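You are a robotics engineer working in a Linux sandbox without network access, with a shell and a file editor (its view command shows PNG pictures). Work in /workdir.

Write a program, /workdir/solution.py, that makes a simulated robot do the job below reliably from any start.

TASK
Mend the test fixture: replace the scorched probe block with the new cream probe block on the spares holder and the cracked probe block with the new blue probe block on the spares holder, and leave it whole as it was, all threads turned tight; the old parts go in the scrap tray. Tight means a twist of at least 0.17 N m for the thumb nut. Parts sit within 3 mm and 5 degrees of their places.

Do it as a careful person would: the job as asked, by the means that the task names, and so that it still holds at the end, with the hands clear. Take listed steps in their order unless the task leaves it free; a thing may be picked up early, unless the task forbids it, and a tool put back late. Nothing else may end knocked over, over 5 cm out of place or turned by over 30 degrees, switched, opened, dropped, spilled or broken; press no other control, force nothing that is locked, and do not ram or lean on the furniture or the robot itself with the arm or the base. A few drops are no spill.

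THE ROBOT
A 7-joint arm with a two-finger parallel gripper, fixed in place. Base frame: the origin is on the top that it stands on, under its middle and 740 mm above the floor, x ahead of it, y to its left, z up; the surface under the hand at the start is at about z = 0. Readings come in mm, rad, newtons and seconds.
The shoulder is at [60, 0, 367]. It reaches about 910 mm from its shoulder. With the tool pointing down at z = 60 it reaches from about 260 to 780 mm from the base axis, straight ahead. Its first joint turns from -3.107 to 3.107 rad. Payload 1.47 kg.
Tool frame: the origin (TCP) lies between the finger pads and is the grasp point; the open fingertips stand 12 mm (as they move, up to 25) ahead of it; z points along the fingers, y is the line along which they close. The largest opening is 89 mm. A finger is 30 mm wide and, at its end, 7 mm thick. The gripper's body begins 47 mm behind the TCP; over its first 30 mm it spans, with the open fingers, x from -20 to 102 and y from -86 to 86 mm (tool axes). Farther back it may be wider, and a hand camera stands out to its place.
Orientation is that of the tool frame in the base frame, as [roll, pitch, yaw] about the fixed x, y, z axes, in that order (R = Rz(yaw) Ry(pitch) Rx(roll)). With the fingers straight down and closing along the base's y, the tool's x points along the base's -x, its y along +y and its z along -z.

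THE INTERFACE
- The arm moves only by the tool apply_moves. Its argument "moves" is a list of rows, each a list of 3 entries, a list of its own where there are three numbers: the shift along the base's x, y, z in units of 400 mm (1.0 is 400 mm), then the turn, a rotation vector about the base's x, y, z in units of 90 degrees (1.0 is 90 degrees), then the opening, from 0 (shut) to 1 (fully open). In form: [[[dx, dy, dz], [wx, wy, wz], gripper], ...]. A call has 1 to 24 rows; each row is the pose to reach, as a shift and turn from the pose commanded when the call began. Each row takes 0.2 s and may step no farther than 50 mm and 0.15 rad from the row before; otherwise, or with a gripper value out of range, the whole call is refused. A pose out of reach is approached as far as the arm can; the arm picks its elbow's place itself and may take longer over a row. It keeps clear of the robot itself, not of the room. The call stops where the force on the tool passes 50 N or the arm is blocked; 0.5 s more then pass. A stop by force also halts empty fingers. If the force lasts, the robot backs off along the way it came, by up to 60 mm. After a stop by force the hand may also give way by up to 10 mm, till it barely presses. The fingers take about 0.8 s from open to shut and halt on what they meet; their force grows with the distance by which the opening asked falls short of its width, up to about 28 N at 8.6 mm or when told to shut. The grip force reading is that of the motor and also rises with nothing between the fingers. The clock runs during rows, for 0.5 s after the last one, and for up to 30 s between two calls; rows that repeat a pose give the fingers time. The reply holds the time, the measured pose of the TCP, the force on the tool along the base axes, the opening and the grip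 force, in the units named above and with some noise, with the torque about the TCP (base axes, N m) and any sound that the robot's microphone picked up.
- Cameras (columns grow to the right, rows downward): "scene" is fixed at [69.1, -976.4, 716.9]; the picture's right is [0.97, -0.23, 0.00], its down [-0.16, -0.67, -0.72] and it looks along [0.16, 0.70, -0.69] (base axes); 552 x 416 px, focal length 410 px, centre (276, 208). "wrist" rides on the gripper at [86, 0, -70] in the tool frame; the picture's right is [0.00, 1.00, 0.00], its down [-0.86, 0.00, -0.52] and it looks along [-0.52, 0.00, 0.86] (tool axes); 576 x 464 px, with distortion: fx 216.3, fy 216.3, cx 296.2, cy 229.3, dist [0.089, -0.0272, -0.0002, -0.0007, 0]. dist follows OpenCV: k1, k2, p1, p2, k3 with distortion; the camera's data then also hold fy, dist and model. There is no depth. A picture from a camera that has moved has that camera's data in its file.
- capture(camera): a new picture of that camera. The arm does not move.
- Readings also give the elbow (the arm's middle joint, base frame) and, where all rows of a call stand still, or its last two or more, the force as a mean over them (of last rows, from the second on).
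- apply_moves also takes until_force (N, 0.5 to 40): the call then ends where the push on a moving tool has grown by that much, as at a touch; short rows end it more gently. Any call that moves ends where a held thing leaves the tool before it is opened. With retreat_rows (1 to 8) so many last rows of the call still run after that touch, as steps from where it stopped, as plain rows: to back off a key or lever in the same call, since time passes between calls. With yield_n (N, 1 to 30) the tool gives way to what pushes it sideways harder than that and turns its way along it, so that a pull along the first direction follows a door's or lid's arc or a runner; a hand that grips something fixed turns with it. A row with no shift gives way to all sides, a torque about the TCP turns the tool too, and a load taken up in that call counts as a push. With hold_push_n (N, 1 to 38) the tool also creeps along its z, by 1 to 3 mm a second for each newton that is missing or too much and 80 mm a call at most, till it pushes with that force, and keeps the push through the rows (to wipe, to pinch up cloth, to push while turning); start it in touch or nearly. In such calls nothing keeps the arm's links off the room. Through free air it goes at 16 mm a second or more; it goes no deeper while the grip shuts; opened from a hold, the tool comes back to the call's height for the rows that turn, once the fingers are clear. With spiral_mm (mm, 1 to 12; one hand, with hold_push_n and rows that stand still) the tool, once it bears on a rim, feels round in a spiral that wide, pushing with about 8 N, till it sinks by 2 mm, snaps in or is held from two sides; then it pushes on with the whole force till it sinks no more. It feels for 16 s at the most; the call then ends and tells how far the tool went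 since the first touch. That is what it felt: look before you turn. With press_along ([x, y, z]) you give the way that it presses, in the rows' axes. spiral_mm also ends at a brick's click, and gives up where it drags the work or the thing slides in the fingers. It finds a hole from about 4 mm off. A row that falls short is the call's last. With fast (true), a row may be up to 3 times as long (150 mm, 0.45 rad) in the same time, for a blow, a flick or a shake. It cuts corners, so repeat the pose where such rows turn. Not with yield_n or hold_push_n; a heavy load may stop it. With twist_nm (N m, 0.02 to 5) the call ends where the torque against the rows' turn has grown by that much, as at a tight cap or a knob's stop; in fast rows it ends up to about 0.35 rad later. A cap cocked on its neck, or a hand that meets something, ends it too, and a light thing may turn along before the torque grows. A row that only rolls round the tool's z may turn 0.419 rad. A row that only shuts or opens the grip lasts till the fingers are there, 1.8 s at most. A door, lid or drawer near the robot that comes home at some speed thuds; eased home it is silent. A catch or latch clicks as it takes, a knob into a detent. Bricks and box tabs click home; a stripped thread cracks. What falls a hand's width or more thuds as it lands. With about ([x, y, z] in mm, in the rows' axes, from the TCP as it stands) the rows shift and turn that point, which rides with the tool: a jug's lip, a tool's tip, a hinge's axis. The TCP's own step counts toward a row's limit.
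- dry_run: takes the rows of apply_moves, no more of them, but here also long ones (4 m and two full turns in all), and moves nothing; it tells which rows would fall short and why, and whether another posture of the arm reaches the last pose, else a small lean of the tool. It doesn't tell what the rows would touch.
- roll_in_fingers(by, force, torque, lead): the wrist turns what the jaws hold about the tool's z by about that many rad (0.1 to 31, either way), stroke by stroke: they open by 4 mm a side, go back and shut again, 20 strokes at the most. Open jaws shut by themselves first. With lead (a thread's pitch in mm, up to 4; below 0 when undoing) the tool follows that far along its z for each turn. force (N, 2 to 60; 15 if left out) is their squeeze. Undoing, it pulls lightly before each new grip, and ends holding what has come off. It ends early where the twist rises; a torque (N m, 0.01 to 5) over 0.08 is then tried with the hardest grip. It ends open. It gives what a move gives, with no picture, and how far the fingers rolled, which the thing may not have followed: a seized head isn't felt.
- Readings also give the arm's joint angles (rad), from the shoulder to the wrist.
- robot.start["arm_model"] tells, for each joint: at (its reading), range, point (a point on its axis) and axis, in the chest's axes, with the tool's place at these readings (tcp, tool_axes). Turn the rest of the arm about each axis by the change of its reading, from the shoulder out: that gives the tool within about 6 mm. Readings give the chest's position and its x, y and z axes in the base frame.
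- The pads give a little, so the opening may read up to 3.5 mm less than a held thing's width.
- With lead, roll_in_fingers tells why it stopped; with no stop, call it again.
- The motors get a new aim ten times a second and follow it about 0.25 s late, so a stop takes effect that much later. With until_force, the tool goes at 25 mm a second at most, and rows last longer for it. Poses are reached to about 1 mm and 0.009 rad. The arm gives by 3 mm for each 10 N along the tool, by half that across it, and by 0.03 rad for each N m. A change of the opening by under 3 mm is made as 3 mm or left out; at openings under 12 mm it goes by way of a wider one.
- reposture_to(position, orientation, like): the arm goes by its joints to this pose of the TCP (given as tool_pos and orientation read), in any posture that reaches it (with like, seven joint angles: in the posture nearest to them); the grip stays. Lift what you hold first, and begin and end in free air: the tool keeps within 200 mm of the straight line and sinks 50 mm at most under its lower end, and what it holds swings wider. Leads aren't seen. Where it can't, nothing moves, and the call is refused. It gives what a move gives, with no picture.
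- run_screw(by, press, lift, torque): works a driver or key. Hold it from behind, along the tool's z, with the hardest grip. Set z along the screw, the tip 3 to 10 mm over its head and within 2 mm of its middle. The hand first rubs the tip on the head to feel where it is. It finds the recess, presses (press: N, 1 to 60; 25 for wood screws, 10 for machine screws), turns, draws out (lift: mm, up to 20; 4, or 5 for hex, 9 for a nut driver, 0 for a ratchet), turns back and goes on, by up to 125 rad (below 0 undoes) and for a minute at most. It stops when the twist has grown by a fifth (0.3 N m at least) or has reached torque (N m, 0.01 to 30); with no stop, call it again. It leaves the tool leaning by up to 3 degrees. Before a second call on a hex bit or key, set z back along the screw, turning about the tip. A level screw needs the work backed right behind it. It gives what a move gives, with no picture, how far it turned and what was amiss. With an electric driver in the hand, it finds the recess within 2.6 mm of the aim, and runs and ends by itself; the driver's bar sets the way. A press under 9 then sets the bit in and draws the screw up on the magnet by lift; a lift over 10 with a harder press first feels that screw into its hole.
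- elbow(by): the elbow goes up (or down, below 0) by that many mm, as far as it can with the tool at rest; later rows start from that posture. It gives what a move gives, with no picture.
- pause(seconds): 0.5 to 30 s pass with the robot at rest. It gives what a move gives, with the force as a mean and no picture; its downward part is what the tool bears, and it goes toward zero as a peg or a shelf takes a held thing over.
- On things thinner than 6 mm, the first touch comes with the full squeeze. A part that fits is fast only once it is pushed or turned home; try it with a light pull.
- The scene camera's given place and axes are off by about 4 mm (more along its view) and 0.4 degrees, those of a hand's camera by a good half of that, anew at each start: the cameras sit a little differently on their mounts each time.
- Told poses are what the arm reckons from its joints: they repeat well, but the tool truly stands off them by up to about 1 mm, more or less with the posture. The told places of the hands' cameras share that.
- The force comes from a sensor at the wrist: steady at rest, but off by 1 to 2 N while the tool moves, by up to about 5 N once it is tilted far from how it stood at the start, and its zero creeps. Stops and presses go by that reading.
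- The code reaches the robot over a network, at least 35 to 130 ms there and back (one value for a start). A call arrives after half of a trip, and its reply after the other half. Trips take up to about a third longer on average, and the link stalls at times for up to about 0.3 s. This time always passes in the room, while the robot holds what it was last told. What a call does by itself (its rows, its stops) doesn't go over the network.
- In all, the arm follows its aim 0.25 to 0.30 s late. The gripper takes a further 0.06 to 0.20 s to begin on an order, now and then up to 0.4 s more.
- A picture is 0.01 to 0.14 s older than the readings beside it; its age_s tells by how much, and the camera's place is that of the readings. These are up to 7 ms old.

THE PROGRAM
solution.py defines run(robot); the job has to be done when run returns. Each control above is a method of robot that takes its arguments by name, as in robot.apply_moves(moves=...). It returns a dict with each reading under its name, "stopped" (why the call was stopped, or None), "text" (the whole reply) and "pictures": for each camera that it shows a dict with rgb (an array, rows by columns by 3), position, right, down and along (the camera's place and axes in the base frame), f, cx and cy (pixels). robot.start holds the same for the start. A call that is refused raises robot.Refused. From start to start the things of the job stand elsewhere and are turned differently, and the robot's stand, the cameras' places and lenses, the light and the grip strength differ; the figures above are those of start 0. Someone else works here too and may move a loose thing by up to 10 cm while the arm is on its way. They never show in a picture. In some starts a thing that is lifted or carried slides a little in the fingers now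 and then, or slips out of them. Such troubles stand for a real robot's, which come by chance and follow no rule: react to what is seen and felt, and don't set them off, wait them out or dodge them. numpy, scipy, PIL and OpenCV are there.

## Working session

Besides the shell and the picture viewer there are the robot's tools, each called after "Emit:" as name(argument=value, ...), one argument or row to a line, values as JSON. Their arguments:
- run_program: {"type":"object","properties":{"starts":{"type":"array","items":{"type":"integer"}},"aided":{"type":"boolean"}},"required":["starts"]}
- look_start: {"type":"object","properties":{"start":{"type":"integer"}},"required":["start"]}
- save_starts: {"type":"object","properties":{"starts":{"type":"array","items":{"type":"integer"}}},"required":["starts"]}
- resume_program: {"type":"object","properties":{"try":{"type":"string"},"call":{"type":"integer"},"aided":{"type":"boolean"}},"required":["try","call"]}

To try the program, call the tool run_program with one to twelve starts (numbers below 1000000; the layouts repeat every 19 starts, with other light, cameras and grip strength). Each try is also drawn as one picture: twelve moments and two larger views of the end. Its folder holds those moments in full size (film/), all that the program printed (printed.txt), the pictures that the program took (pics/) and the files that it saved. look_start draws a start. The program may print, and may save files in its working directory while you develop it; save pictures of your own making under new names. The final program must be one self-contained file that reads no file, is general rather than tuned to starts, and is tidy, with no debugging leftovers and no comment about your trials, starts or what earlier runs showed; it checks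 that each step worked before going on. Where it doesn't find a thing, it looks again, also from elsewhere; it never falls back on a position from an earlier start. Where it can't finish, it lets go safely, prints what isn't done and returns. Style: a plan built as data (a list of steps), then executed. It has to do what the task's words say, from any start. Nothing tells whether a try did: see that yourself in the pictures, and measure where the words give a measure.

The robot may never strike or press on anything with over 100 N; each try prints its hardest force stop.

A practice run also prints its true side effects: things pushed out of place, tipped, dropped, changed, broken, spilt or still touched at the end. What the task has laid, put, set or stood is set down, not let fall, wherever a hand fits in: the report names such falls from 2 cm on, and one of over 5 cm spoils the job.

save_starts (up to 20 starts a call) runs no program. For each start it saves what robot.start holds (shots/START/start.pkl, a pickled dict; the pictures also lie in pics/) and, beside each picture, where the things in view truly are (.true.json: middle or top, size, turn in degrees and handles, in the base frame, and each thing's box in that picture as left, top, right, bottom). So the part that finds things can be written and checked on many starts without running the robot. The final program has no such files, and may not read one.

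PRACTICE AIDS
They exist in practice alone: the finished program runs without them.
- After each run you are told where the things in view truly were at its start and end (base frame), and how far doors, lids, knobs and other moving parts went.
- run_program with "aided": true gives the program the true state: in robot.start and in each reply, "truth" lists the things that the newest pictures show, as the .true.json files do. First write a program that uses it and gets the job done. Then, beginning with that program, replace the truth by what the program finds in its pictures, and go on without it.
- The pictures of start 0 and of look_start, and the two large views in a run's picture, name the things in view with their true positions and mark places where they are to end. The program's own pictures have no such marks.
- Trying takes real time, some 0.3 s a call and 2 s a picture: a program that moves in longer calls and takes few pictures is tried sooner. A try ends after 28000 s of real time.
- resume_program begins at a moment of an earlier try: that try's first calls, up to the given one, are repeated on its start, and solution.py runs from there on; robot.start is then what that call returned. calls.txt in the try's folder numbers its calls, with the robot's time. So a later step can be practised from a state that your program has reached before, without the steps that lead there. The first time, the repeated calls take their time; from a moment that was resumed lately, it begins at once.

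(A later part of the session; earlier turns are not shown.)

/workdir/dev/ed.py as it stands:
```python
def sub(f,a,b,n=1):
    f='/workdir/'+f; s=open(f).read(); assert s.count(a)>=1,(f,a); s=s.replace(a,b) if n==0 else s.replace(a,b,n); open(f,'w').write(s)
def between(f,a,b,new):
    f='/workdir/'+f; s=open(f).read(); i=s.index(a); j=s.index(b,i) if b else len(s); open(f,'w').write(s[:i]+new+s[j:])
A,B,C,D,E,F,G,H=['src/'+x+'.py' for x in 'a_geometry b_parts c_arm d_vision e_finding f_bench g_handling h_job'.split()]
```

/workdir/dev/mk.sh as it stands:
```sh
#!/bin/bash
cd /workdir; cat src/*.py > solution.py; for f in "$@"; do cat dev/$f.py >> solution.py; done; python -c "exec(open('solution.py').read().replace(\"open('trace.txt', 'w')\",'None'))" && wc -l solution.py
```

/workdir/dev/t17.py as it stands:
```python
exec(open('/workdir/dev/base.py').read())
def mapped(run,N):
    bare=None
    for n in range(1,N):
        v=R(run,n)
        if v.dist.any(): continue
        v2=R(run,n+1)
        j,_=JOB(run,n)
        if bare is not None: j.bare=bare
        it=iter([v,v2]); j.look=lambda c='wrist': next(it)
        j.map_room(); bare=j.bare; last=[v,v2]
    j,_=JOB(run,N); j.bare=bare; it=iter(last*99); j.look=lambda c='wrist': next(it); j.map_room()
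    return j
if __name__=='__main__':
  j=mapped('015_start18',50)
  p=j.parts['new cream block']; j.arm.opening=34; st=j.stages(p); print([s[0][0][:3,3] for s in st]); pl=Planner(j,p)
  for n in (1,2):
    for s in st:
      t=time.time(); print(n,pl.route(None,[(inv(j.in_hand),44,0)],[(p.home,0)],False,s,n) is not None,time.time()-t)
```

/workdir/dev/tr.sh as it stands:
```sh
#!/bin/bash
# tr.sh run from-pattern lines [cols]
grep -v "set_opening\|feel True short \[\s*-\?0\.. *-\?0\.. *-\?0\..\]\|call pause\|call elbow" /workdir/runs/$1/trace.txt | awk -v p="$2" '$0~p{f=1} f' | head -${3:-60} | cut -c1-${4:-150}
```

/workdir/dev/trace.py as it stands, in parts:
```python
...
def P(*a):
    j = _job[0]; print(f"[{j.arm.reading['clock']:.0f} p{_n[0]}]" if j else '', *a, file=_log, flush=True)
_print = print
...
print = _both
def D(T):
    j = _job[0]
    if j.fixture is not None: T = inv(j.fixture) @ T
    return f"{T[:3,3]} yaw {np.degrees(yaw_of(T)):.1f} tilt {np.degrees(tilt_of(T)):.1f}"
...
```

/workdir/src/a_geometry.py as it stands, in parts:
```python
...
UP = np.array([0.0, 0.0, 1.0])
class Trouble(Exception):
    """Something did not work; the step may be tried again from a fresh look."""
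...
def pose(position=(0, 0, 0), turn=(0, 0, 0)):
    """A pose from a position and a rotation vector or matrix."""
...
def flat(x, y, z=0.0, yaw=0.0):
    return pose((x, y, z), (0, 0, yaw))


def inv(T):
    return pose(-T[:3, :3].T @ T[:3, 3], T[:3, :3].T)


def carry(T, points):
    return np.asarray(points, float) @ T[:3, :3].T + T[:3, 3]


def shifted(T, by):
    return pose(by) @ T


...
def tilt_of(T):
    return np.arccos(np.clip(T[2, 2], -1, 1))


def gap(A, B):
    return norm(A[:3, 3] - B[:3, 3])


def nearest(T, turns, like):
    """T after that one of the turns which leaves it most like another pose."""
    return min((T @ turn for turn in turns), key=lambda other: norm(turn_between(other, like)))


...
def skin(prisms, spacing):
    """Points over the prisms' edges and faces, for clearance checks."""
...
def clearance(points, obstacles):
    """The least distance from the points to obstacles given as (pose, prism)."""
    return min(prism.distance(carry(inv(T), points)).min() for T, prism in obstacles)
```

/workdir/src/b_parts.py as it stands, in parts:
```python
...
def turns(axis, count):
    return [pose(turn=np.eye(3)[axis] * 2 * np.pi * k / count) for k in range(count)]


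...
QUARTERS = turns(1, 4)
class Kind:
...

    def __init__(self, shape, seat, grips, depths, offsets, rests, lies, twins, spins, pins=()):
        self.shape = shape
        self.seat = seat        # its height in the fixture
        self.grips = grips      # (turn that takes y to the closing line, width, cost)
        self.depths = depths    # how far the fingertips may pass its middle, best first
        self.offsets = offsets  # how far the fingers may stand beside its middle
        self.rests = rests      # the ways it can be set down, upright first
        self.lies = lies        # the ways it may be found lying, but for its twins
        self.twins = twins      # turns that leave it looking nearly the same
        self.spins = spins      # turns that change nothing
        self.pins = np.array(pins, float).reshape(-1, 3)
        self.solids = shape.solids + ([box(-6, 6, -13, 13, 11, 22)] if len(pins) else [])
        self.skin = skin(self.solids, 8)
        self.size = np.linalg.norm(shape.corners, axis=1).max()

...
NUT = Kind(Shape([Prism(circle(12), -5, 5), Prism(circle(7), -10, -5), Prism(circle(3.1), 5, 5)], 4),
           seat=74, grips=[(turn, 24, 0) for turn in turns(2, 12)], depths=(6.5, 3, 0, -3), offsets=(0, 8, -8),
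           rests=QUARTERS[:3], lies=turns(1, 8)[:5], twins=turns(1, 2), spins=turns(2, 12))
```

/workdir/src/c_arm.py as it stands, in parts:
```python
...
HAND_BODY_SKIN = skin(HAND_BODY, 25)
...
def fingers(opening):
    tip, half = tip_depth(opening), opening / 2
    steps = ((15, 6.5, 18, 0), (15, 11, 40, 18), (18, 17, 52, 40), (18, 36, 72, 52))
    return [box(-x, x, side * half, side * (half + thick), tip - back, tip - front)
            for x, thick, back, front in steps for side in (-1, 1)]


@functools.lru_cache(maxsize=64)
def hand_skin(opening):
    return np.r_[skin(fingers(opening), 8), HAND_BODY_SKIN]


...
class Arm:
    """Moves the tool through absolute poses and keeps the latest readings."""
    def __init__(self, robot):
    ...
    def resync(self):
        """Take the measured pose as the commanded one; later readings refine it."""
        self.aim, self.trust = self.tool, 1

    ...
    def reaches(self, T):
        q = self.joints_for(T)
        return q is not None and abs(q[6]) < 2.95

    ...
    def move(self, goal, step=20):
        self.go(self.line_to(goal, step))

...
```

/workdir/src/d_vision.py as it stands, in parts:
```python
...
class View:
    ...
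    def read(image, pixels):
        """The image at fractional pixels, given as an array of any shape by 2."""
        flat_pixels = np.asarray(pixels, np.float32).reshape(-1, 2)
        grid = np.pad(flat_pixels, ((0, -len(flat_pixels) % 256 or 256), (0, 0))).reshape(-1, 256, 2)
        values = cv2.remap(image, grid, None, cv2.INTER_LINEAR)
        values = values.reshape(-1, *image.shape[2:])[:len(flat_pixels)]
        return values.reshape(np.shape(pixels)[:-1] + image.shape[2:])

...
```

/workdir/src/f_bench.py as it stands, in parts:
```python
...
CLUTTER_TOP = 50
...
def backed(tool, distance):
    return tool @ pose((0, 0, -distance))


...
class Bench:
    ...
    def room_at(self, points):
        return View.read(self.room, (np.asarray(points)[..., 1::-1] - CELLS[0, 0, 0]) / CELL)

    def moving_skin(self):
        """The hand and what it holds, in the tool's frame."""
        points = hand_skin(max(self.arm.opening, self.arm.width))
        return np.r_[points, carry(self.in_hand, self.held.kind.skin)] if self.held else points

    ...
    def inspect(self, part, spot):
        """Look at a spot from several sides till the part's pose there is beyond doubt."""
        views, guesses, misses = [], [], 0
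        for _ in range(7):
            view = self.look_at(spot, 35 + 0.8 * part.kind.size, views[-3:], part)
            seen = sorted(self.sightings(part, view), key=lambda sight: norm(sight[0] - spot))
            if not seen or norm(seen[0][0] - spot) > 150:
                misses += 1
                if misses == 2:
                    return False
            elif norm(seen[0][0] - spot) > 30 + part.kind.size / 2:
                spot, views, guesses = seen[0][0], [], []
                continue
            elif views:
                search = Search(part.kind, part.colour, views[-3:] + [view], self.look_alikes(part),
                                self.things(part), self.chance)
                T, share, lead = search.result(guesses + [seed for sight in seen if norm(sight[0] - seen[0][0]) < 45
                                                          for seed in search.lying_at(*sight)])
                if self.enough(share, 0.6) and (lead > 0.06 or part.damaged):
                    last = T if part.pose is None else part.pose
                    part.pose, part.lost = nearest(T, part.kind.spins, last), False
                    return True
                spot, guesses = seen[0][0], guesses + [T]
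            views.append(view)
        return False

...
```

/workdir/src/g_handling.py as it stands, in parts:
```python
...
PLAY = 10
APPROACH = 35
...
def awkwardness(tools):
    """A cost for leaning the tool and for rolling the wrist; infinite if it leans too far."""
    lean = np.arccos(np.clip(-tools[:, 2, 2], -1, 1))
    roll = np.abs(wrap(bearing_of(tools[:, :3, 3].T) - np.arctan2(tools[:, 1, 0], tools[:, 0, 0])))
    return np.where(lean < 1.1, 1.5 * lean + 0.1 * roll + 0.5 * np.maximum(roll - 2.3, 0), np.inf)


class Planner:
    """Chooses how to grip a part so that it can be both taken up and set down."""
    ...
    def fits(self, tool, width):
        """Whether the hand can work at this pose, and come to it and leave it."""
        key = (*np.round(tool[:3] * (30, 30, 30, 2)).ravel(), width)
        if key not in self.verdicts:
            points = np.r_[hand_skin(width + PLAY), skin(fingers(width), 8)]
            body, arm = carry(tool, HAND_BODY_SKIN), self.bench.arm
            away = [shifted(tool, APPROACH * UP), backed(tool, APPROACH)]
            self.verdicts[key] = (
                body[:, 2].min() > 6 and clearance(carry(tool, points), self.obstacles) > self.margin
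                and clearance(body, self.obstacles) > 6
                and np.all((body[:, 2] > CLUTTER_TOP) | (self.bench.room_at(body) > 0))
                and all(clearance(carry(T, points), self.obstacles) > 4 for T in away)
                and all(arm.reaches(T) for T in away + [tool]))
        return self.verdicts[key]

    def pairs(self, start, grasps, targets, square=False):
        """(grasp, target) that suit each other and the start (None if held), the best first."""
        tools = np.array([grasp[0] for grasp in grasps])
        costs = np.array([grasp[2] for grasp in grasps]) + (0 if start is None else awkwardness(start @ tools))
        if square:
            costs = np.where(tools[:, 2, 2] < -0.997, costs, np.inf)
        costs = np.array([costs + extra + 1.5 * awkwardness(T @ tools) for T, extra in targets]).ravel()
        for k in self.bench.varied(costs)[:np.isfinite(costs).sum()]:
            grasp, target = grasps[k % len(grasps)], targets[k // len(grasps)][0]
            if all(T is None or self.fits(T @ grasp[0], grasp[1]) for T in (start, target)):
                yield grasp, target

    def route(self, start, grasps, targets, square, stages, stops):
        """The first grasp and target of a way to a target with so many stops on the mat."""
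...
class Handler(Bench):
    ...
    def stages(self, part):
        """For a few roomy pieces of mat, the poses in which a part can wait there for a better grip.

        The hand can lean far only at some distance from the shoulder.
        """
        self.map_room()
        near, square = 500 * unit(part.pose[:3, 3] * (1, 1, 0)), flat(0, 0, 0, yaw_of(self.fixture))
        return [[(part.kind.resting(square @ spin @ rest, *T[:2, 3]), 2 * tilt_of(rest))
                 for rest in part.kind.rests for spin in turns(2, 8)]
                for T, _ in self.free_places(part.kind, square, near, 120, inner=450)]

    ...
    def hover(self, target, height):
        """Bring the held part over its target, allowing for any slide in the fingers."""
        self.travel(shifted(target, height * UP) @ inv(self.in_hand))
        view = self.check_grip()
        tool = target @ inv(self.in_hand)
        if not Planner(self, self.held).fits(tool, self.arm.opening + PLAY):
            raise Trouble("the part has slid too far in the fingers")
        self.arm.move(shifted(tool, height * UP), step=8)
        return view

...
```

```bash
cd /workdir; dev/tr.sh 028_start43 "held thing left" 30 170; echo; dev/tr.sh 028_start51 "Done: screw the second" 30 150; cat dev/show.py
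```

```text
[997 p75] follow {} stopped in row 7: the held thing left the tool; the commanded pose is now the measured one at [111.9  -3.  120.4] yaw 44.7 tilt 179.9 w 12.7 
[997 p75] Trouble (screw the second thumb nut tight): a move did not arrive: stopped in row 7: the held thing left the tool; the commanded pose is now the measured one
[1022 p78] result red n2 s10 [  94.4 -123.4    5. ] yaw -39.6 tilt 180.0 share 0.82 lead 0.23 
[1022 p78] route stops 0 None 
[1022 p80] route stops 3 None (2.8s)
[1022 p80] route stops 3 None (2.7s)
[1022 p80] route stops 3 None (2.9s)
[1022 p80] route stops 3 None (3.0s)
[1022 p80] Trouble (screw the second thumb nut tight): no grip suits the part
[1048 p80] route stops 0 None 
[1048 p82] route stops 3 None (3.6s)
[1048 p82] route stops 3 None (3.5s)
[1048 p82] route stops 3 None (3.4s)
[1048 p82] route stops 3 None (3.4s)
[1048 p82] Trouble (screw the second thumb nut tight): no grip suits the part
[1077 p82] route stops 0 None 
[1077 p84] route stops 3 None (3.4s)
[1077 p84] route stops 3 None (3.2s)
[1077 p84] route stops 3 None (3.4s)
[1077 p84] route stops 3 None (3.3s)
[1077 p84] Trouble (screw the second thumb nut tight): no grip suits the part
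[1104 p84] route stops 0 None 
[1104 p86] route stops 3 None (3.6s)
[1104 p86] route stops 3 None (3.5s)
[1104 p86] route stops 3 None (3.7s)
[1104 p86] route stops 3 None (3.8s)
[1104 p86] Trouble (screw the second thumb nut tight): no grip suits the part
[1131 p86] route stops 0 None 
[1131 p88] route stops 3 None (3.6s)
[1131 p88] route stops 3 None (4.0s)

[1172 p78] Done: screw the second thumb nut tight
[1172 p79] find_tray [272.4   2.6   0. ] yaw 179.8 tilt 0.0 
[1181 p81] find_tray [270.2   1.4   0. ] yaw 179.9 tilt 0.0 
[1181 p81] confirm [231.5  -0.1  15. ] yaw 2.7 tilt 0.0 d [-0.3 -0.4  0. ] share 0.76
[1181 p81] confirm [295.9   1.1  15. ] yaw -0.5 tilt 0.0 d [-0.3 -0.2  0. ] share 0.94
[1181 p81] Done: check that the scorched block lies in the tray
[1181 p82] find_tray [273.1   3.4   0. ] yaw 179.9 tilt 0.0 
[1190 p84] find_tray [270.7   1.4   0. ] yaw 180.0 tilt 0.0 
[1190 p84] confirm [231.4  -0.   15. ] yaw 3.2 tilt 0.0 d [0.  0.2 0. ] share 0.77
[1190 p84] confirm [295.8   1.   15. ] yaw -0.2 tilt 0.0 d [-0.2  0.  -0. ] share 0.95
[1190 p84] Done: check that the cracked block lies in the tray
[1194 p85] Done: take the hand away
[1194 p85] The fixture is mended.
# show.py run n1 n2 ... : pictures with the believed parts drawn (z = zoom on held part)
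exec(open('/workdir/dev/base.py').read())
ims=[]; ns=[a for a in sys.argv[2:] if a!='z']
for n in ns:
    v=R(sys.argv[1],int(n)); items=[(kind_of(k,c).shape,(v.tool@v.in_hand if k in v.held else T)) for k,(T,h,lost,c) in v.parts.items() if T is not None]
    if 'z' in sys.argv: im=draw(v,[i for i,k in zip(items,[k for k in v.parts if v.parts[k][0] is not None]) if k in v.held or not v.held],4,crop=(236,230,356,345))
    else: im=cv2.resize(draw(v,items,1),None,fx=0.82,fy=0.82,interpolation=cv2.INTER_AREA) if len(ns)>6 else draw(v,items,1)
    cv2.putText(im,n,(5,20),0,0.6,(255,0,255),2); ims.append(im)
grid(ims,4 if len(ns)>6 or 'z' in sys.argv else 3,'/workdir/pics/a.png')
```

View /workdir/runs/028_start51/film.png

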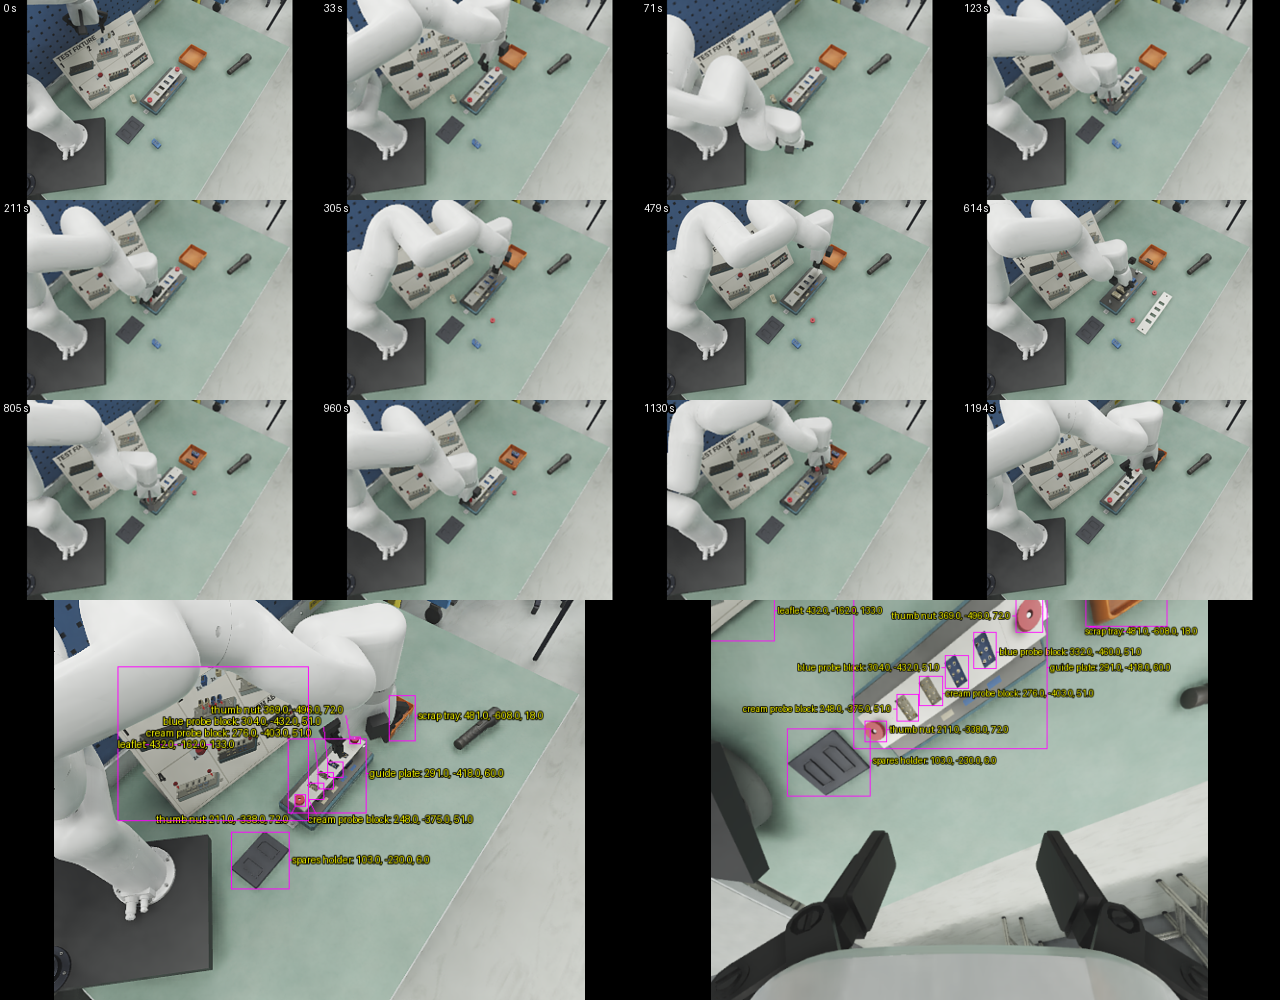

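```bash
cd /workdir; cat > /tmp/t.py <<'EOF'
exec(open('/workdir/dev/t17.py').read().split("if __name__")[0])
j=mapped('028_start43',81); p=j.parts['second nut']; p.lost=False; print(p.pose, j.held)
st=j.stages(p); pl=Planner(j,p); tg=[(p.home@s,0) for s in NUT.spins]
ok=[g for g in pl.grasps if np.isfinite(awkwardness((p.pose@g[0])[None])[0]) and pl.fits(p.pose@g[0],24)]
import collections
print(collections.Counter(round(np.degrees(np.pi-tilt_of(p.pose@g[0]))) for g in ok))
for g in pl.grasps:
    T=p.pose@g[0]
    if abs(np.degrees(np.pi-tilt_of(T))-45)<1 and abs(g[0][1,1])>0.99:
        print(g[0][:3,3], round(carry(T,hand_skin(34))[:,2].min(),1), round(carry(T,skin(fingers(24),8))[:,2].min(),1), round(carry(T,HAND_BODY_SKIN)[:,2].min(),1), j.arm.reaches(T), pl.fits(T,24))
EOF
python /tmp/t.py
```

```text
[[   1.      0.09   -0.    445.86]
 [   0.09   -1.      0.   -182.02]
 [  -0.     -0.     -1.      5.  ]
 [   0.      0.      0.      1.  ]] None
Counter({0: 99, 15: 93, 30: 32, 45: 5})
[ 13.29   0.   -13.29] -22.0 -10.2 -22.0 True False
[-13.29   0.   -13.29] -9.8 -10.2 33.8 False False
[18.95  0.   -7.64] -27.7 -15.9 -27.7 True False
[ -7.64   0.   -18.95] -4.1 -4.5 39.5 False False
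[  7.64   0.   -18.95] -16.4 -4.5 -16.4 True False
[-18.95   0.    -7.64] -15.4 -15.9 28.2 False False
[ 15.77   0.   -15.77] -19.5 -7.7 -19.5 True False
[-15.77   0.   -15.77] -7.3 -7.7 36.3 False False
[ 21.43   0.   -10.11] -25.2 -13.4 -25.2 True False
[-10.11   0.   -21.43] -1.6 -2.1 42.0 False False
[ 10.11   0.   -21.43] -13.9 -2.1 -13.9 True False
[-21.43   0.   -10.11] -13.0 -13.4 30.7 False False
[ 17.89   0.   -17.89] -17.4 -5.6 -17.4 True False
[-17.89   0.   -17.89] -5.2 -5.6 38.4 False False
[ 23.55   0.   -12.23] -23.1 -11.3 -23.1 True False
[-12.23   0.   -23.55] 0.5 0.1 44.1 False False
[ 12.23   0.   -23.55] -11.8 0.1 -11.8 True False
[-23.55   0.   -12.23] -10.8 -11.3 32.8 False False
[ 20.01   0.   -20.01] -15.3 -3.5 -15.3 True False
[-20.01   0.   -20.01] -3.1 -3.5 40.6 False False
[ 25.67   0.   -14.35] -21.0 -9.1 -21.0 True False
[-14.35   0.   -25.67] 2.6 2.2 46.2 False False
[ 14.35   0.   -25.67] -9.6 2.2 -9.6 True False
[-25.67   0.   -14.35] -8.7 -9.1 34.9 False False
[-13.29   0.   -13.29] -22.0 -10.2 -22.0 True False
[ 13.29  -0.   -13.29] -9.8 -10.2 33.8 True False
[-18.95   0.    -7.64] -27.7 -15.9 -27.7 True False
[  7.64  -0.   -18.95] -4.1 -4.5 39.5 True False
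[ -7.64   0.   -18.95] -16.4 -4.5 -16.4 True False
[18.95 -0.   -7.64] -15.4 -15.9 28.2 True False
[-15.77   0.   -15.77] -19.5 -7.7 -19.5 True False
[ 15.77  -0.   -15.77] -7.3 -7.7 36.3 True False
[-21.43   0.   -10.11] -25.2 -13.4 -25.2 True False
[ 10.11  -0.   -21.43] -1.6 -2.1 42.0 True False
[-10.11   0.   -21.43] -13.9 -2.1 -13.9 True False
[ 21.43  -0.   -10.11] -13.0 -13.4 30.7 True False
[-17.89   0.   -17.89] -17.4 -5.6 -17.4 True False
[ 17.89  -0.   -17.89] -5.2 -5.6 38.4 True False
[-23.55   0.   -12.23] -23.1 -11.3 -23.1 True False
[ 12.23  -0.   -23.55] 0.5 0.1 44.1 True False
[-12.23   0.   -23.55] -11.8 0.1 -11.8 True False
[ 23.55  -0.   -12.23] -10.8 -11.3 32.8 True False
[-20.01   0.   -20.01] -15.3 -3.5 -15.3 True False
[ 20.01  -0.   -20.01] -3.1 -3.5 40.6 True False
[-25.67   0.   -14.35] -21.0 -9.1 -21.0 True False
[ 14.35  -0.   -25.67] 2.6 2.2 46.2 True False
[-14.35   0.   -25.67] -9.6 2.2 -9.6 True False
[ 25.67  -0.   -14.35] -8.7 -9.1 34.9 True False
```

```bash
cd /workdir; cat > /tmp/e.py <<'EOF'
exec(open('/workdir/dev/ed.py').read())
sub(B,"def __init__(self, shape, seat, grips, depths, offsets, rests, lies, twins, spins, pins=()):","def __init__(self, shape, seat, grips, depths, offsets, rests, lies, twins, spins, pins=(), fall=0):")
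sub(B,"""        self.spins = spins      # turns that change nothing
""","""        self.spins = spins      # turns that change nothing
        self.fall = fall        # how far it may hang over the mat when leaning fingers touch down
""")
sub(B,"""depths=(6.5, 3, 0, -3), offsets=(0, 8, -8),
           rests=QUARTERS[:3], lies=turns(1, 8)[:5], twins=turns(1, 2), spins=turns(2, 12))""","""depths=(6.5, 3, 0), offsets=(0, 7, -7, 13, -13),
           rests=QUARTERS[:3], lies=turns(1, 8)[:5], twins=turns(1, 2), spins=turns(2, 12), fall=8)""")
sub(G,"""            if all(T is None or self.fits(T @ grasp[0], grasp[1]) for T in (start, target)):
""","""            if (start is None or self.fits(start @ grasp[0], grasp[1])) and self.delivers(target, *grasp[:2]):
""")
sub(G,"""    def pairs(self""",'''    def delivers(self, target, tool, width):
        """Whether the part, gripped so, can be let go at a target."""
        return self.fits(shifted(target @ tool, self.part.kind.fall * UP), width)

    def pairs(self''')
sub(G,"""        tool = target @ inv(self.in_hand)
        if not Planner(self, self.held).fits(tool, self.arm.opening + PLAY):
            raise Trouble("the part has slid too far in the fingers")
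        self.arm.move(shifted(tool, height * UP), step=8)
""","""        if not Planner(self, self.held).delivers(target, inv(self.in_hand), self.arm.opening + PLAY):
            raise Trouble("the part has slid too far in the fingers")
        self.arm.move(shifted(target, height * UP) @ inv(self.in_hand), step=8)
""")
sub(G,"2 * tilt_of(rest))","1.3 * tilt_of(rest) ** 2)")
sub(F,"""                    last = T if part.pose is None else part.pose
                    part.pose, part.lost = nearest(T, part.kind.spins, last), False
""","""                    if part.kind is NUT:  # it is round, so one of its grips can be made level
                        T = T @ flat(0, 0, 0, np.arctan2(T[2, 1], T[2, 0]))
                    last = T if part.pose is None else part.pose
                    part.pose, part.lost = nearest(T, part.kind.spins, last), False
""")
EOF
python /tmp/e.py; cat > /tmp/t.py <<'EOF'
exec(open('/workdir/dev/t17.py').read().split("if __name__")[0])
j=mapped('028_start43',81); p=j.parts['second nut']; p.lost=False
st=j.stages(p); tg=[(p.home@s,0) for s in NUT.spins]
for k in range(4):
    pl=Planner(j,p); t=time.time()
    r=pl.route(p.pose,pl.grasps,tg,True,[],0); n=0
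    if not r:
        for n in (1,2,3):
            r=next(filter(None,(pl.route(p.pose,pl.grasps,tg,True,s,n) for s in st)),None)
            if r: break
    if not r: print('none'); break
    a,b=p.pose@r[0][0],r[1]@r[0][0]
    print(n,'lean',np.degrees(np.pi-tilt_of(a)),np.degrees(np.pi-tilt_of(b)),'in hand',inv(r[0][0])[:3,3],'to',r[1][:3,3],np.degrees(tilt_of(r[1])),'low',carry(a,hand_skin(24))[:,2].min(),carry(b,hand_skin(24))[:,2].min(),time.time()-t)
    p.pose=r[1]
    if n==0: break
EOF
python /tmp/t.py; grep -n " 997\.\| 99[0-9]\.\| 100[0-9]\." runs/028_start43/calls.txt
```

```text
3 lean 0.0 0.0 in hand [ 0.   0.  22.3] to [ 420. -315.    5.] 180.0 low 2.00000088212812 1.9999999999999964 48.07958483695984
2 lean 59.99999999999993 30.000000000000018 in hand [-13.    0.   22.3] to [ 420. -315.   12.] 90.0 low 1.767949192431118 -4.59807621135333 4.027711391448975
1 lean 30.000000000000018 59.999999999999986 in hand [-0.   0.  22.3] to [ 420. -315.   10.] 0.0 low 1.9019237886466733 -4.4903810567665765 0.233642578125
0 lean 0.0 0.0 in hand [-0.   0.  18.8] to [ 546.17 -107.     74.  ] 0.0 low 3.4999999999999964 67.5 0.0349276065826416
348:348 990.4 s apply_moves
349:349 992.2 s apply_moves
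350:350 994.5 s apply_moves
351:351 994.6 s capture
352:352 997.0 s apply_moves
353:353 998.7 s pause
354:354 1000.3 s apply_moves
355:355 1002.2 s apply_moves
356:356 1003.8 s pause
357:357 1007.2 s apply_moves
358:358 1008.2 s apply_moves
359:359 1008.4 s capture
```

```bash
cd /workdir; sed -i 's/^for k in range(4):/import cProfile,pstats; pr=cProfile.Profile(); pr.enable()\nfor k in range(4):/' /tmp/t.py; echo "pr.disable(); pstats.Stats(pr).sort_stats('cumtime').print_stats(14)" >> /tmp/t.py; python /tmp/t.py | cut -c1-150 | tail -24
```

```text
1 lean 30.000000000000018 59.999999999999986 in hand [-0.   0.  22.3] to [ 420. -315.   10.] 0.0 low 1.9019237886466733 -4.4903810567665765 0.34823274
0 lean 0.0 0.0 in hand [-0.   0.  18.8] to [ 546.17 -107.     74.  ] 0.0 low 3.4999999999999964 67.5 0.0479741096496582
         62588510 function calls (62587508 primitive calls) in 74.484 seconds

   Ordered by: cumulative time
   List reduced from 224 to 14 due to restriction <14>

   ncalls  tottime  percall  cumtime  percall filename:lineno(function)
   473/10    0.001    0.000   74.378    7.438 {built-in method builtins.next}
   534/19    0.008    0.000   74.378    3.915 /workdir/src/g_handling.py:64(route)
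     2350    1.712    0.001   74.366    0.032 /workdir/src/g_handling.py:52(pairs)
       21    0.000    0.000   74.314    3.539 /tmp/t.py:10(<genexpr>)
   103973    1.020    0.000   70.562    0.001 /workdir/src/g_handling.py:33(fits)
     8620    1.243    0.000   35.329    0.004 /workdir/src/a_geometry.py:162(skin)
    68960   11.993    0.000   31.235    0.000 /workdir/src/a_geometry.py:146(outline_points)
   144124    0.085    0.000   16.840    0.000 {built-in method builtins.min}
     6188    0.018    0.000   16.828    0.003 /workdir/src/a_geometry.py:171(clearance)
   204204    0.296    0.000   16.755    0.000 /workdir/src/a_geometry.py:173(<genexpr>)
  2346599    3.367    0.000   14.070    0.000 /workdir/src/a_geometry.py:69(unit)
  3176086    2.269    0.000   13.597    0.000 /workdir/src/a_geometry.py:65(norm)
   198016    3.113    0.000   12.460    0.000 /workdir/src/a_geometry.py:133(distance)
```

```bash
cd /workdir; cat > /tmp/e.py <<'EOF'
exec(open('/workdir/dev/ed.py').read())
sub(C,"""def hand_skin(opening):
    return np.r_[skin(fingers(opening), 8), HAND_BODY_SKIN]
""","""def finger_skin(opening):
    return skin(fingers(opening), 8)
""")
sub(F,"points = hand_skin(max(self.arm.opening, self.arm.width))","points = np.r_[finger_skin(max(self.arm.opening, self.arm.width)), HAND_BODY_SKIN]")
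between(G,"            points = np.r_[hand_skin(width + PLAY)","        return self.verdicts[key]","""            points = np.r_[finger_skin(width), finger_skin(width + PLAY), HAND_BODY_SKIN]
            body, arm = carry(tool, HAND_BODY_SKIN), self.bench.arm
            away = [shifted(tool, APPROACH * UP), backed(tool, APPROACH)]
            self.verdicts[key] = (
                body[:, 2].min() > 6 and carry(tool, points)[:, 2].min() > self.margin
                and np.all((body[:, 2] > CLUTTER_TOP) | (self.bench.room_at(body) > 0))
                and all(arm.reaches(T) for T in away + [tool])
                and clearance(carry(tool, points), self.obstacles) > self.margin
                and clearance(body, self.obstacles) > 6
                and all(clearance(carry(T, points), self.obstacles) > 4 for T in away))
""")
sub(B,"""           rests=QUARTERS[:3], lies=turns(1, 8)[:5], twins""","""           rests=[QUARTERS[0], QUARTERS[2]] + [QUARTERS[1] @ spin for spin in turns(2, 12)[:6]],
           lies=turns(1, 8)[:5], twins""")
EOF
python /tmp/e.py; echo "def hand_skin(o): return np.r_[finger_skin(o), HAND_BODY_SKIN]" >> dev/base.py; python /tmp/t.py | cut -c1-170 | tail -26
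```

```text
2 lean 59.999999963234295 30.000000000000018 in hand [-13.    0.   22.3] to [ 420.   -405.     11.93] 90.0 low 1.767950073802389 -4.663813466934052 5.782450199127197
1 lean 60.00000000000001 29.999999999999964 in hand [-7.  -0.  18.8] to [ 420. -315.   10.] 0.0 low 1.7560595141437716 -6.629165124598849 0.24889278411865234
0 lean 0.0 0.0 in hand [ 0.   0.  18.8] to [ 546.17 -107.     74.  ] 0.0 low 3.4999999999999964 67.5 0.029369115829467773
         2978410 function calls (2977891 primitive calls) in 6.155 seconds

   Ordered by: cumulative time
   List reduced from 225 to 14 due to restriction <14>

   ncalls  tottime  percall  cumtime  percall filename:lineno(function)
    244/6    0.000    0.000    6.060    1.010 {built-in method builtins.next}
   275/12    0.002    0.000    6.060    0.505 /workdir/src/g_handling.py:65(route)
      681    0.746    0.001    6.057    0.009 /workdir/src/g_handling.py:53(pairs)
       12    0.000    0.000    6.022    0.502 /tmp/t.py:10(<genexpr>)
    54005    0.234    0.000    4.347    0.000 /workdir/src/g_handling.py:33(fits)
      594    0.001    0.000    2.873    0.005 {built-in method builtins.all}
     1146    0.001    0.000    2.361    0.002 /workdir/src/a_geometry.py:171(clearance)
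     1190    0.007    0.000    2.360    0.002 {built-in method builtins.min}
    37818    0.038    0.000    2.353    0.000 /workdir/src/a_geometry.py:173(<genexpr>)
     1346    0.005    0.000    2.170    0.002 /workdir/src/g_handling.py:49(delivers)
    36672    0.396    0.000    1.733    0.000 /workdir/src/a_geometry.py:133(distance)
     1199    0.001    0.000    1.506    0.001 /workdir/src/g_handling.py:43(<genexpr>)
      890    0.002    0.000    1.505    0.002 /workdir/src/c_arm.py:113(reaches)
      890    0.095    0.000    1.503    0.002 /workdir/src/c_arm.py:94(joints_for)
```

```bash
cd /workdir; dev/mk.sh trace
```

```text
1797 solution.py
```

Emit:
run_program(
  starts=[43],
  aided=true,
)

```text
start 43: the program ran to its end; ended at 1217 s after 410 calls; force stops 0; side effects: none; picture: runs/029_start43/film.png
truly, at the start (base frame, mm): cream probe block middle [424.0, 14.0, 51.0], turned -45.0 degrees; cream probe block middle [367.0, 212.0, 17.0], turned -121.0 degrees; blue probe block middle [497.0, 48.0, 17.0], turned -161.0 degrees; blue probe block middle [509.0, -71.0, 51.0], turned -45.0 degrees; guide plate middle [467.0, -28.0, 60.0], turned -45.0 degrees; thumb nut middle [387.0, 51.0, 72.0], turned -45.0 degrees; thumb nut middle [546.0, -107.0, 72.0], turned -45.0 degrees; scorched probe block middle [453.0, -14.0, 51.0], turned -45.0 degrees; cracked probe block middle [481.0, -42.0, 51.0], turned -45.0 degrees; scrap top [658.0, -219.0, 4.0], turned -45.0 degrees; spares holder middle [279.0, 159.0, 6.0], turned -45.0 degrees
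truly, at the end (base frame, mm): cream probe block middle [424.0, 14.0, 51.0], turned -45.0 degrees; cream probe block middle [453.0, -14.0, 51.0], turned -45.0 degrees; blue probe block middle [481.0, -42.0, 51.0], turned -45.0 degrees; blue probe block middle [509.0, -71.0, 51.0], turned -45.0 degrees; guide plate middle [467.0, -29.0, 60.0], turned -45.0 degrees; thumb nut middle [387.0, 51.0, 72.0], turned -62.0 degrees; thumb nut middle [546.0, -107.0, 72.0], turned -29.0 degrees; scorched probe block middle [676.0, -238.0, 21.0], turned -45.0 degrees; cracked probe block middle [641.0, -201.0, 21.0], turned -46.0 degrees; scrap top [658.0, -219.0, 4.0], turned -45.0 degrees; spares holder middle [279.0, 159.0, 6.0], turned -45.0 degrees; leaflet middle [759.0, 72.0, 133.0], turned -27.0 degrees; scrap tray middle [658.0, -219.0, 18.0], turned -45.0 degrees
The fixture is mended.
clock 1217.0 pictures 84
```

```bash
cd /workdir; dev/tr.sh $(ls runs | tail -1) "Done: screw the first" 60 170 | grep -v roll_in
```

```text
[974 p73] Done: screw the first thumb nut tight
[974 p73] route stops 0 w 24 grasp [ 0.  -0.  18.8] to [112.1   0.9  74. ] yaw 75.3 tilt 0.0 
[981 p74] confirm [ 107.4 -129.1   10. ] yaw 35.7 tilt 0.0 d [-0.  -0.2  0. ] share 0.96
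[988 p75] refit_held d [ 0.1 -0.   0.1] [-0. -0.  0.] share 0.96 kept 0.96 at [ 108.  -129.5   36.2] yaw 35.7 tilt 0.0 
[988 p75] route stops 0 w 24 grasp [-0.3  0.1 18.5] to [112.1   0.9  74. ] yaw 75.3 tilt 0.0 
[993 p76] refit_held d [ 0. -0.  0.] [-0. -0.  0.] share 0.92 kept 0.92 at [112.2   1.1  91. ] yaw 75.0 tilt 0.3 
[1189 p77] confirm [112.1   0.9  73.3] yaw 45.3 tilt 0.0 d [-0.   0.  -0.7] share 0.66
[1189 p77] Done: screw the second thumb nut tight
[1189 p78] find_tray [271.4   0.7  -0. ] yaw 179.9 tilt 0.0 
[1201 p80] find_tray [270.    2.2  -0. ] yaw 179.8 tilt 0.0 
[1201 p80] confirm [295.9   1.4  15. ] yaw -0.1 tilt 0.0 d [ 0.2  0.  -0. ] share 0.85
[1201 p80] confirm [245.6   2.   15. ] yaw -1.2 tilt 0.0 d [-0.4 -0.3 -0. ] share 0.91
[1201 p80] Done: check that the scorched block lies in the tray
[1201 p81] find_tray [271.8   0.9  -0. ] yaw 179.4 tilt 0.0 
[1210 p83] find_tray [270.7   2.2  -0. ] yaw -179.9 tilt 0.0 
[1210 p83] confirm [296.5   1.4  15. ] yaw -0.2 tilt 0.0 d [ 0.4 -0.4 -0. ] share 0.90
[1210 p83] confirm [245.8   2.5  15. ] yaw -1.2 tilt 0.0 d [0.6 0.2 0. ] share 0.94
[1210 p83] Done: check that the cracked block lies in the tray
[1215 p83] call reposture_to  z 310.2 w 88.3 j [-0.12, -0.255, 0.012, 2.356, 0.003, 1.04, 2.096] None {} 
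[1217 p84] Done: take the hand away
[1217 p84] The fixture is mended.
```

```bash
cd /workdir; cat > dev/drop.py <<'EOF'


# ---- development: let parts go at random moments, to exercise the recovery
_drop = dict(rng=None, n={})
_follow = Arm.follow
_SALT = 0
def _dropping(s, poses, **k):
    j = _job[0]
    if _drop['rng'] is None: _drop['rng'] = np.random.default_rng(_SALT + int(abs(s.robot.start['pictures']['scene']['rgb'].astype(int).sum())))
    rng = _drop['rng']
    if j is not None and j.held and gap(s.aim, poses[-1]) > 8:
        name = [n for n, p in j.parts.items() if p is j.held][0]
        if _drop['n'].get(name, 0) < 1 and rng.random() < (0.25 if 'nut' in name else 0.13):
            _drop['n'][name] = 1
            m = int(rng.integers(len(poses))) + 1
            r = _follow(s, poses[:m], **k)
            o = s.opening; s.opening = s.width + 5
            _follow(s, [s.aim] * 3); s.opening = o; _follow(s, [s.aim] * 4); s.resync()
            P('DROP', name, 'at', D(s.tool @ j.in_hand), 'w', s.width)
            return 'stopped: the held thing left the tool'
    return _follow(s, poses, **k)
Arm.follow = _dropping
def _quiet(*a, **k):
    if k: return _print(*a, **k)
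    if not str(a[0]).startswith(('Done', 'Trouble')): _print(*a)
    P(*a)
print = _quiet
EOF
cat > dev/sum.sh <<'EOF'
#!/bin/bash
# sum.sh NNN : drops, finds and troubles of all starts of a run
for r in /workdir/runs/$1_*; do echo "== $(basename $r)"; grep "DROP\|Trouble\|Not done\|Traceback\|Error" $r/trace.txt | grep -v "left the tool$" | sed 's/Trouble (\([a-z]* \)the /(\1/; s/^\[[0-9]* /[/; s/; the commanded pose.*//' | cut -c1-${2:-125} | uniq -c -f1 | sed 's/^ *1 //; s/^ *//'; done
EOF
chmod +x dev/sum.sh; dev/mk.sh trace drop
```

```text
1824 solution.py
```

Emit:
run_program(
  starts=[52,53,54,55],
  aided=true,
)

```text
start 52: the program ran to its end; ended at 1345 s after 481 calls; force stops 0; side effects: none; picture: runs/030_start52/film.png
truly, at the start (base frame, mm): cream probe block middle [390.0, 260.0, 51.0], turned 0.0 degrees; cream probe block middle [316.0, 98.0, 17.0], turned 129.0 degrees; blue probe block middle [185.0, 359.0, 17.0], turned 131.0 degrees; blue probe block middle [510.0, 260.0, 51.0], turned 0.0 degrees; guide plate middle [450.0, 260.0, 60.0], turned 0.0 degrees; thumb nut middle [338.0, 260.0, 72.0], turned 0.0 degrees; thumb nut middle [562.0, 260.0, 72.0], turned 0.0 degrees; scorched probe block middle [430.0, 260.0, 51.0], turned 0.0 degrees; cracked probe block middle [470.0, 260.0, 51.0], turned 0.0 degrees; scrap top [720.0, 260.0, 4.0], turned 0.0 degrees; spares holder middle [185.0, 260.0, 6.0], turned 0.0 degrees
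truly, at the end (base frame, mm): cream probe block middle [390.0, 260.0, 51.0], turned 0.0 degrees; cream probe block middle [430.0, 260.0, 51.0], turned 0.0 degrees; blue probe block middle [470.0, 260.0, 51.0], turned 0.0 degrees; blue probe block middle [510.0, 260.0, 51.0], turned 0.0 degrees; guide plate middle [451.0, 260.0, 60.0], turned 0.0 degrees; thumb nut middle [338.0, 260.0, 72.0], turned -70.0 degrees; thumb nut middle [562.0, 260.0, 72.0], turned -32.0 degrees; scorched probe block middle [696.0, 261.0, 21.0], turned -2.0 degrees; cracked probe block middle [752.0, 260.0, 15.0], turned 178.0 degrees; scrap top [720.0, 260.0, 4.0], turned 0.0 degrees; scrap tray middle [720.0, 260.0, 18.0], turned 0.0 degrees; spares holder middle [185.0, 260.0, 6.0], turned 0.0 degrees; leaflet middle [505.0, 551.0, 133.0], turned -1.0 degrees
The fixture is mended.
clock 1344.6 pictures 100

start 53: the program ran to its end; ended at 1537 s after 595 calls; force stops 0; side effects: none; picture: runs/030_start53/film.png
truly, at the start (base frame, mm): cream probe block middle [260.0, -390.0, 51.0], turned -90.0 degrees; cream probe block middle [88.0, -258.0, 21.0], turned 123.0 degrees; blue probe block middle [316.0, -189.0, 17.0], turned 24.0 degrees; blue probe block middle [260.0, -510.0, 51.0], turned -90.0 degrees; guide plate middle [260.0, -450.0, 60.0], turned -90.0 degrees; thumb nut middle [260.0, -338.0, 72.0], turned -90.0 degrees; thumb nut middle [260.0, -562.0, 72.0], turned -90.0 degrees; scorched probe block middle [260.0, -430.0, 51.0], turned -90.0 degrees; cracked probe block middle [260.0, -470.0, 51.0], turned -90.0 degrees; scrap top [260.0, -720.0, 4.0], turned -90.0 degrees; spares holder middle [153.0, -198.0, 6.0], turned -113.0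 degrees
truly, at the end (base frame, mm): cream probe block middle [260.0, -390.0, 51.0], turned -90.0 degrees; cream probe block middle [260.0, -430.0, 51.0], turned -90.0 degrees; blue probe block middle [260.0, -470.0, 51.0], turned -90.0 degrees; blue probe block middle [260.0, -510.0, 51.0], turned -90.0 degrees; guide plate middle [260.0, -449.0, 60.0], turned -90.0 degrees; thumb nut middle [260.0, -338.0, 72.0], turned -107.0 degrees; thumb nut middle [260.0, -562.0, 72.0], turned -128.0 degrees; scorched probe block middle [263.0, -690.0, 15.0], turned 133.0 degrees; cracked probe block middle [260.0, -761.0, 21.0], turned -90.0 degrees; scrap top [260.0, -720.0, 4.0], turned -90.0 degrees; spares holder middle [153.0, -198.0, 6.0], turned -113.0 degrees; leaflet middle [507.0, -475.0, 133.0], turned -86.0 degrees; scrap tray middle [260.0, -720.0, 18.0], turned -90.0 degrees
The fixture is mended.
clock 1536.5 pictures 107

start 54: the program ran to its end; ended at 1454 s after 542 calls; force stops 0; side effects: none; picture: runs/030_start54/film.png
truly, at the start (base frame, mm): cream probe block middle [390.0, 260.0, 51.0], turned 0.0 degrees; cream probe block middle [269.0, 391.0, 17.0], turned 175.0 degrees; blue probe block middle [99.0, 376.0, 17.0], turned 158.0 degrees; blue probe block middle [510.0, 260.0, 51.0], turned 0.0 degrees; guide plate middle [450.0, 260.0, 60.0], turned 0.0 degrees; thumb nut middle [338.0, 260.0, 72.0], turned 0.0 degrees; thumb nut middle [562.0, 260.0, 72.0], turned 0.0 degrees; scorched probe block middle [430.0, 260.0, 51.0], turned 0.0 degrees; cracked probe block middle [470.0, 260.0, 51.0], turned 0.0 degrees; scrap top [720.0, 260.0, 4.0], turned 0.0 degrees
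truly, at the end (base frame, mm): cream probe block middle [390.0, 260.0, 51.0], turned 0.0 degrees; cream probe block middle [430.0, 260.0, 51.0], turned 0.0 degrees; blue probe block middle [470.0, 260.0, 51.0], turned 0.0 degrees; blue probe block middle [510.0, 260.0, 51.0], turned 0.0 degrees; guide plate middle [451.0, 260.0, 60.0], turned 0.0 degrees; thumb nut middle [338.0, 260.0, 72.0], turned -49.0 degrees; thumb nut middle [562.0, 260.0, 72.0], turned 37.0 degrees; scorched probe block middle [682.0, 260.0, 21.0], turned -1.0 degrees; cracked probe block middle [722.0, 261.0, 21.0], turned 0.0 degrees; scrap top [720.0, 260.0, 4.0], turned 0.0 degrees; leaflet middle [526.0, 489.0, 133.0], turned -6.0 degrees; scrap tray middle [720.0, 260.0, 18.0], turned 0.0 degrees; spares holder middle [185.0, 260.0, 6.0], turned 0.0 degrees
The fixture is mended.
clock 1453.5 pictures 98

start 55: the program ran to its end; ended at 1317 s after 486 calls; force stops 0; side effects: none; picture: runs/030_start55/film.png
truly, at the start (base frame, mm): cream probe block middle [310.0, -340.0, 51.0], turned -90.0 degrees; cream probe block middle [188.0, -159.0, 17.0], turned -73.0 degrees; blue probe block middle [135.0, -466.0, 17.0], turned -111.0 degrees; blue probe block middle [310.0, -460.0, 51.0], turned -90.0 degrees; guide plate middle [310.0, -400.0, 60.0], turned -90.0 degrees; thumb nut middle [310.0, -288.0, 72.0], turned -90.0 degrees; thumb nut middle [310.0, -512.0, 72.0], turned -90.0 degrees; scorched probe block middle [310.0, -380.0, 51.0], turned -90.0 degrees; cracked probe block middle [310.0, -420.0, 51.0], turned -90.0 degrees; scrap top [310.0, -670.0, 4.0], turned -90.0 degrees; scrap tray middle [310.0, -670.0, 18.0], turned -90.0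 degrees
truly, at the end (base frame, mm): cream probe block middle [310.0, -340.0, 51.0], turned -90.0 degrees; cream probe block middle [310.0, -380.0, 51.0], turned -90.0 degrees; blue probe block middle [310.0, -420.0, 51.0], turned -90.0 degrees; blue probe block middle [310.0, -460.0, 51.0], turned -90.0 degrees; guide plate middle [310.0, -400.0, 60.0], turned -90.0 degrees; thumb nut middle [310.0, -288.0, 72.0], turned -124.0 degrees; thumb nut middle [310.0, -512.0, 72.0], turned 48.0 degrees; scorched probe block middle [311.0, -646.0, 21.0], turned -87.0 degrees; cracked probe block middle [311.0, -696.0, 21.0], turned -90.0 degrees; scrap top [310.0, -670.0, 4.0], turned -90.0 degrees; spares holder middle [310.0, -135.0, 6.0], turned -90.0 degrees; scrap tray middle [310.0, -670.0, 18.0], turned -90.0 degrees
The fixture is mended.
clock 1316.7 pictures 100
```

```bash
cd /workdir; dev/sum.sh 030
```

```text
== 030_start52
[p33] DROP plate at [-0.4 -0.4 70.7] yaw -0.1 tilt 0.1 w 39.5
[p33] (lay guide plate aside): the part left the fingers
[p53] DROP new cream block at [-19.6  -0.   58. ] yaw 0.1 tilt 0.2 w 33.9
[p61] DROP cracked block at [ 48.7   5.3 103.1] yaw 0.1 tilt 0.1 w 33.9
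[p87] DROP second nut at [ 105.7 -125.3  102.2] yaw 1.1 tilt 0.0 w 14.3
== 030_start53
[p42] DROP scorched block at [230.6  -0.5  64.9] yaw 0.2 tilt 0.1 w 33.6
[p60] DROP new blue block at [-261.5   57.4   17.5] yaw 113.8 tilt 0.0 w 44.7
[p60] (fit new blue block): the part left the fingers
[p72] (fit new blue block): the part does not go into its place
[p83] DROP plate at [-0.1  0.2 73.7] yaw 0.1 tilt 0.3 w 39.7
[p83] (put guide plate back): the part left the fingers
[p86] DROP first nut at [-104.  -124.1   18. ] yaw 55.3 tilt 0.0 w 22.9
[p86] (screw first thumb nut tight): the part left the fingers
[p87] (screw first thumb nut tight): the nut did not come tight
[p92] DROP second nut at [ 121.6 -125.9   32.2] yaw 61.4 tilt 0.0 w 13.6
[p92] (screw second thumb nut tight): the part left the fingers
== 030_start54
[p21] DROP first nut at [-105.9 -124.8   29.9] yaw 0.1 tilt 0.2 w 13.7
[p33] DROP plate at [ -11.1 -160.2   96.2] yaw 0.1 tilt 0.1 w 39.5
[p41] DROP scorched block at [-20.1   0.5  59.7] yaw 1.0 tilt 0.1 w 33.8
[p41] (put scorched block in the scrap tray): the part left the fingers
[p49] (put scorched block in the scrap tray): the part has slid too far in the fingers
[p67] DROP new blue block at [20.4  0.4 57.5] yaw 0.0 tilt 0.0 w 33.8
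[p67] (fit new blue block): the part left the fingers
[p80] (screw second thumb nut tight): the part is not where it was expected
[p86] DROP second nut at [112.4  -0.6  88.8] yaw -0.3 tilt 0.1 w 23.6
[p86] (screw second thumb nut tight): the part left the fingers
[p87] (screw second thumb nut tight): the nut did not come tight
== 030_start55
[p27] DROP second nut at [117.8 -30.7  99.3] yaw 164.0 tilt 0.3 w 14.4
[p38] DROP plate at [ -25.2 -280.    48.3] yaw -0.3 tilt 0.0 w 39.6
[p64] DROP new blue block at [  66.4 -174.7   70.1] yaw -20.9 tilt 0.1 w 34.0
[p77] DROP first nut at [-114.1 -129.9   31.7] yaw 98.0 tilt 0.0 w 14.0
[p77] (screw first thumb nut tight): the part left the fingers
```

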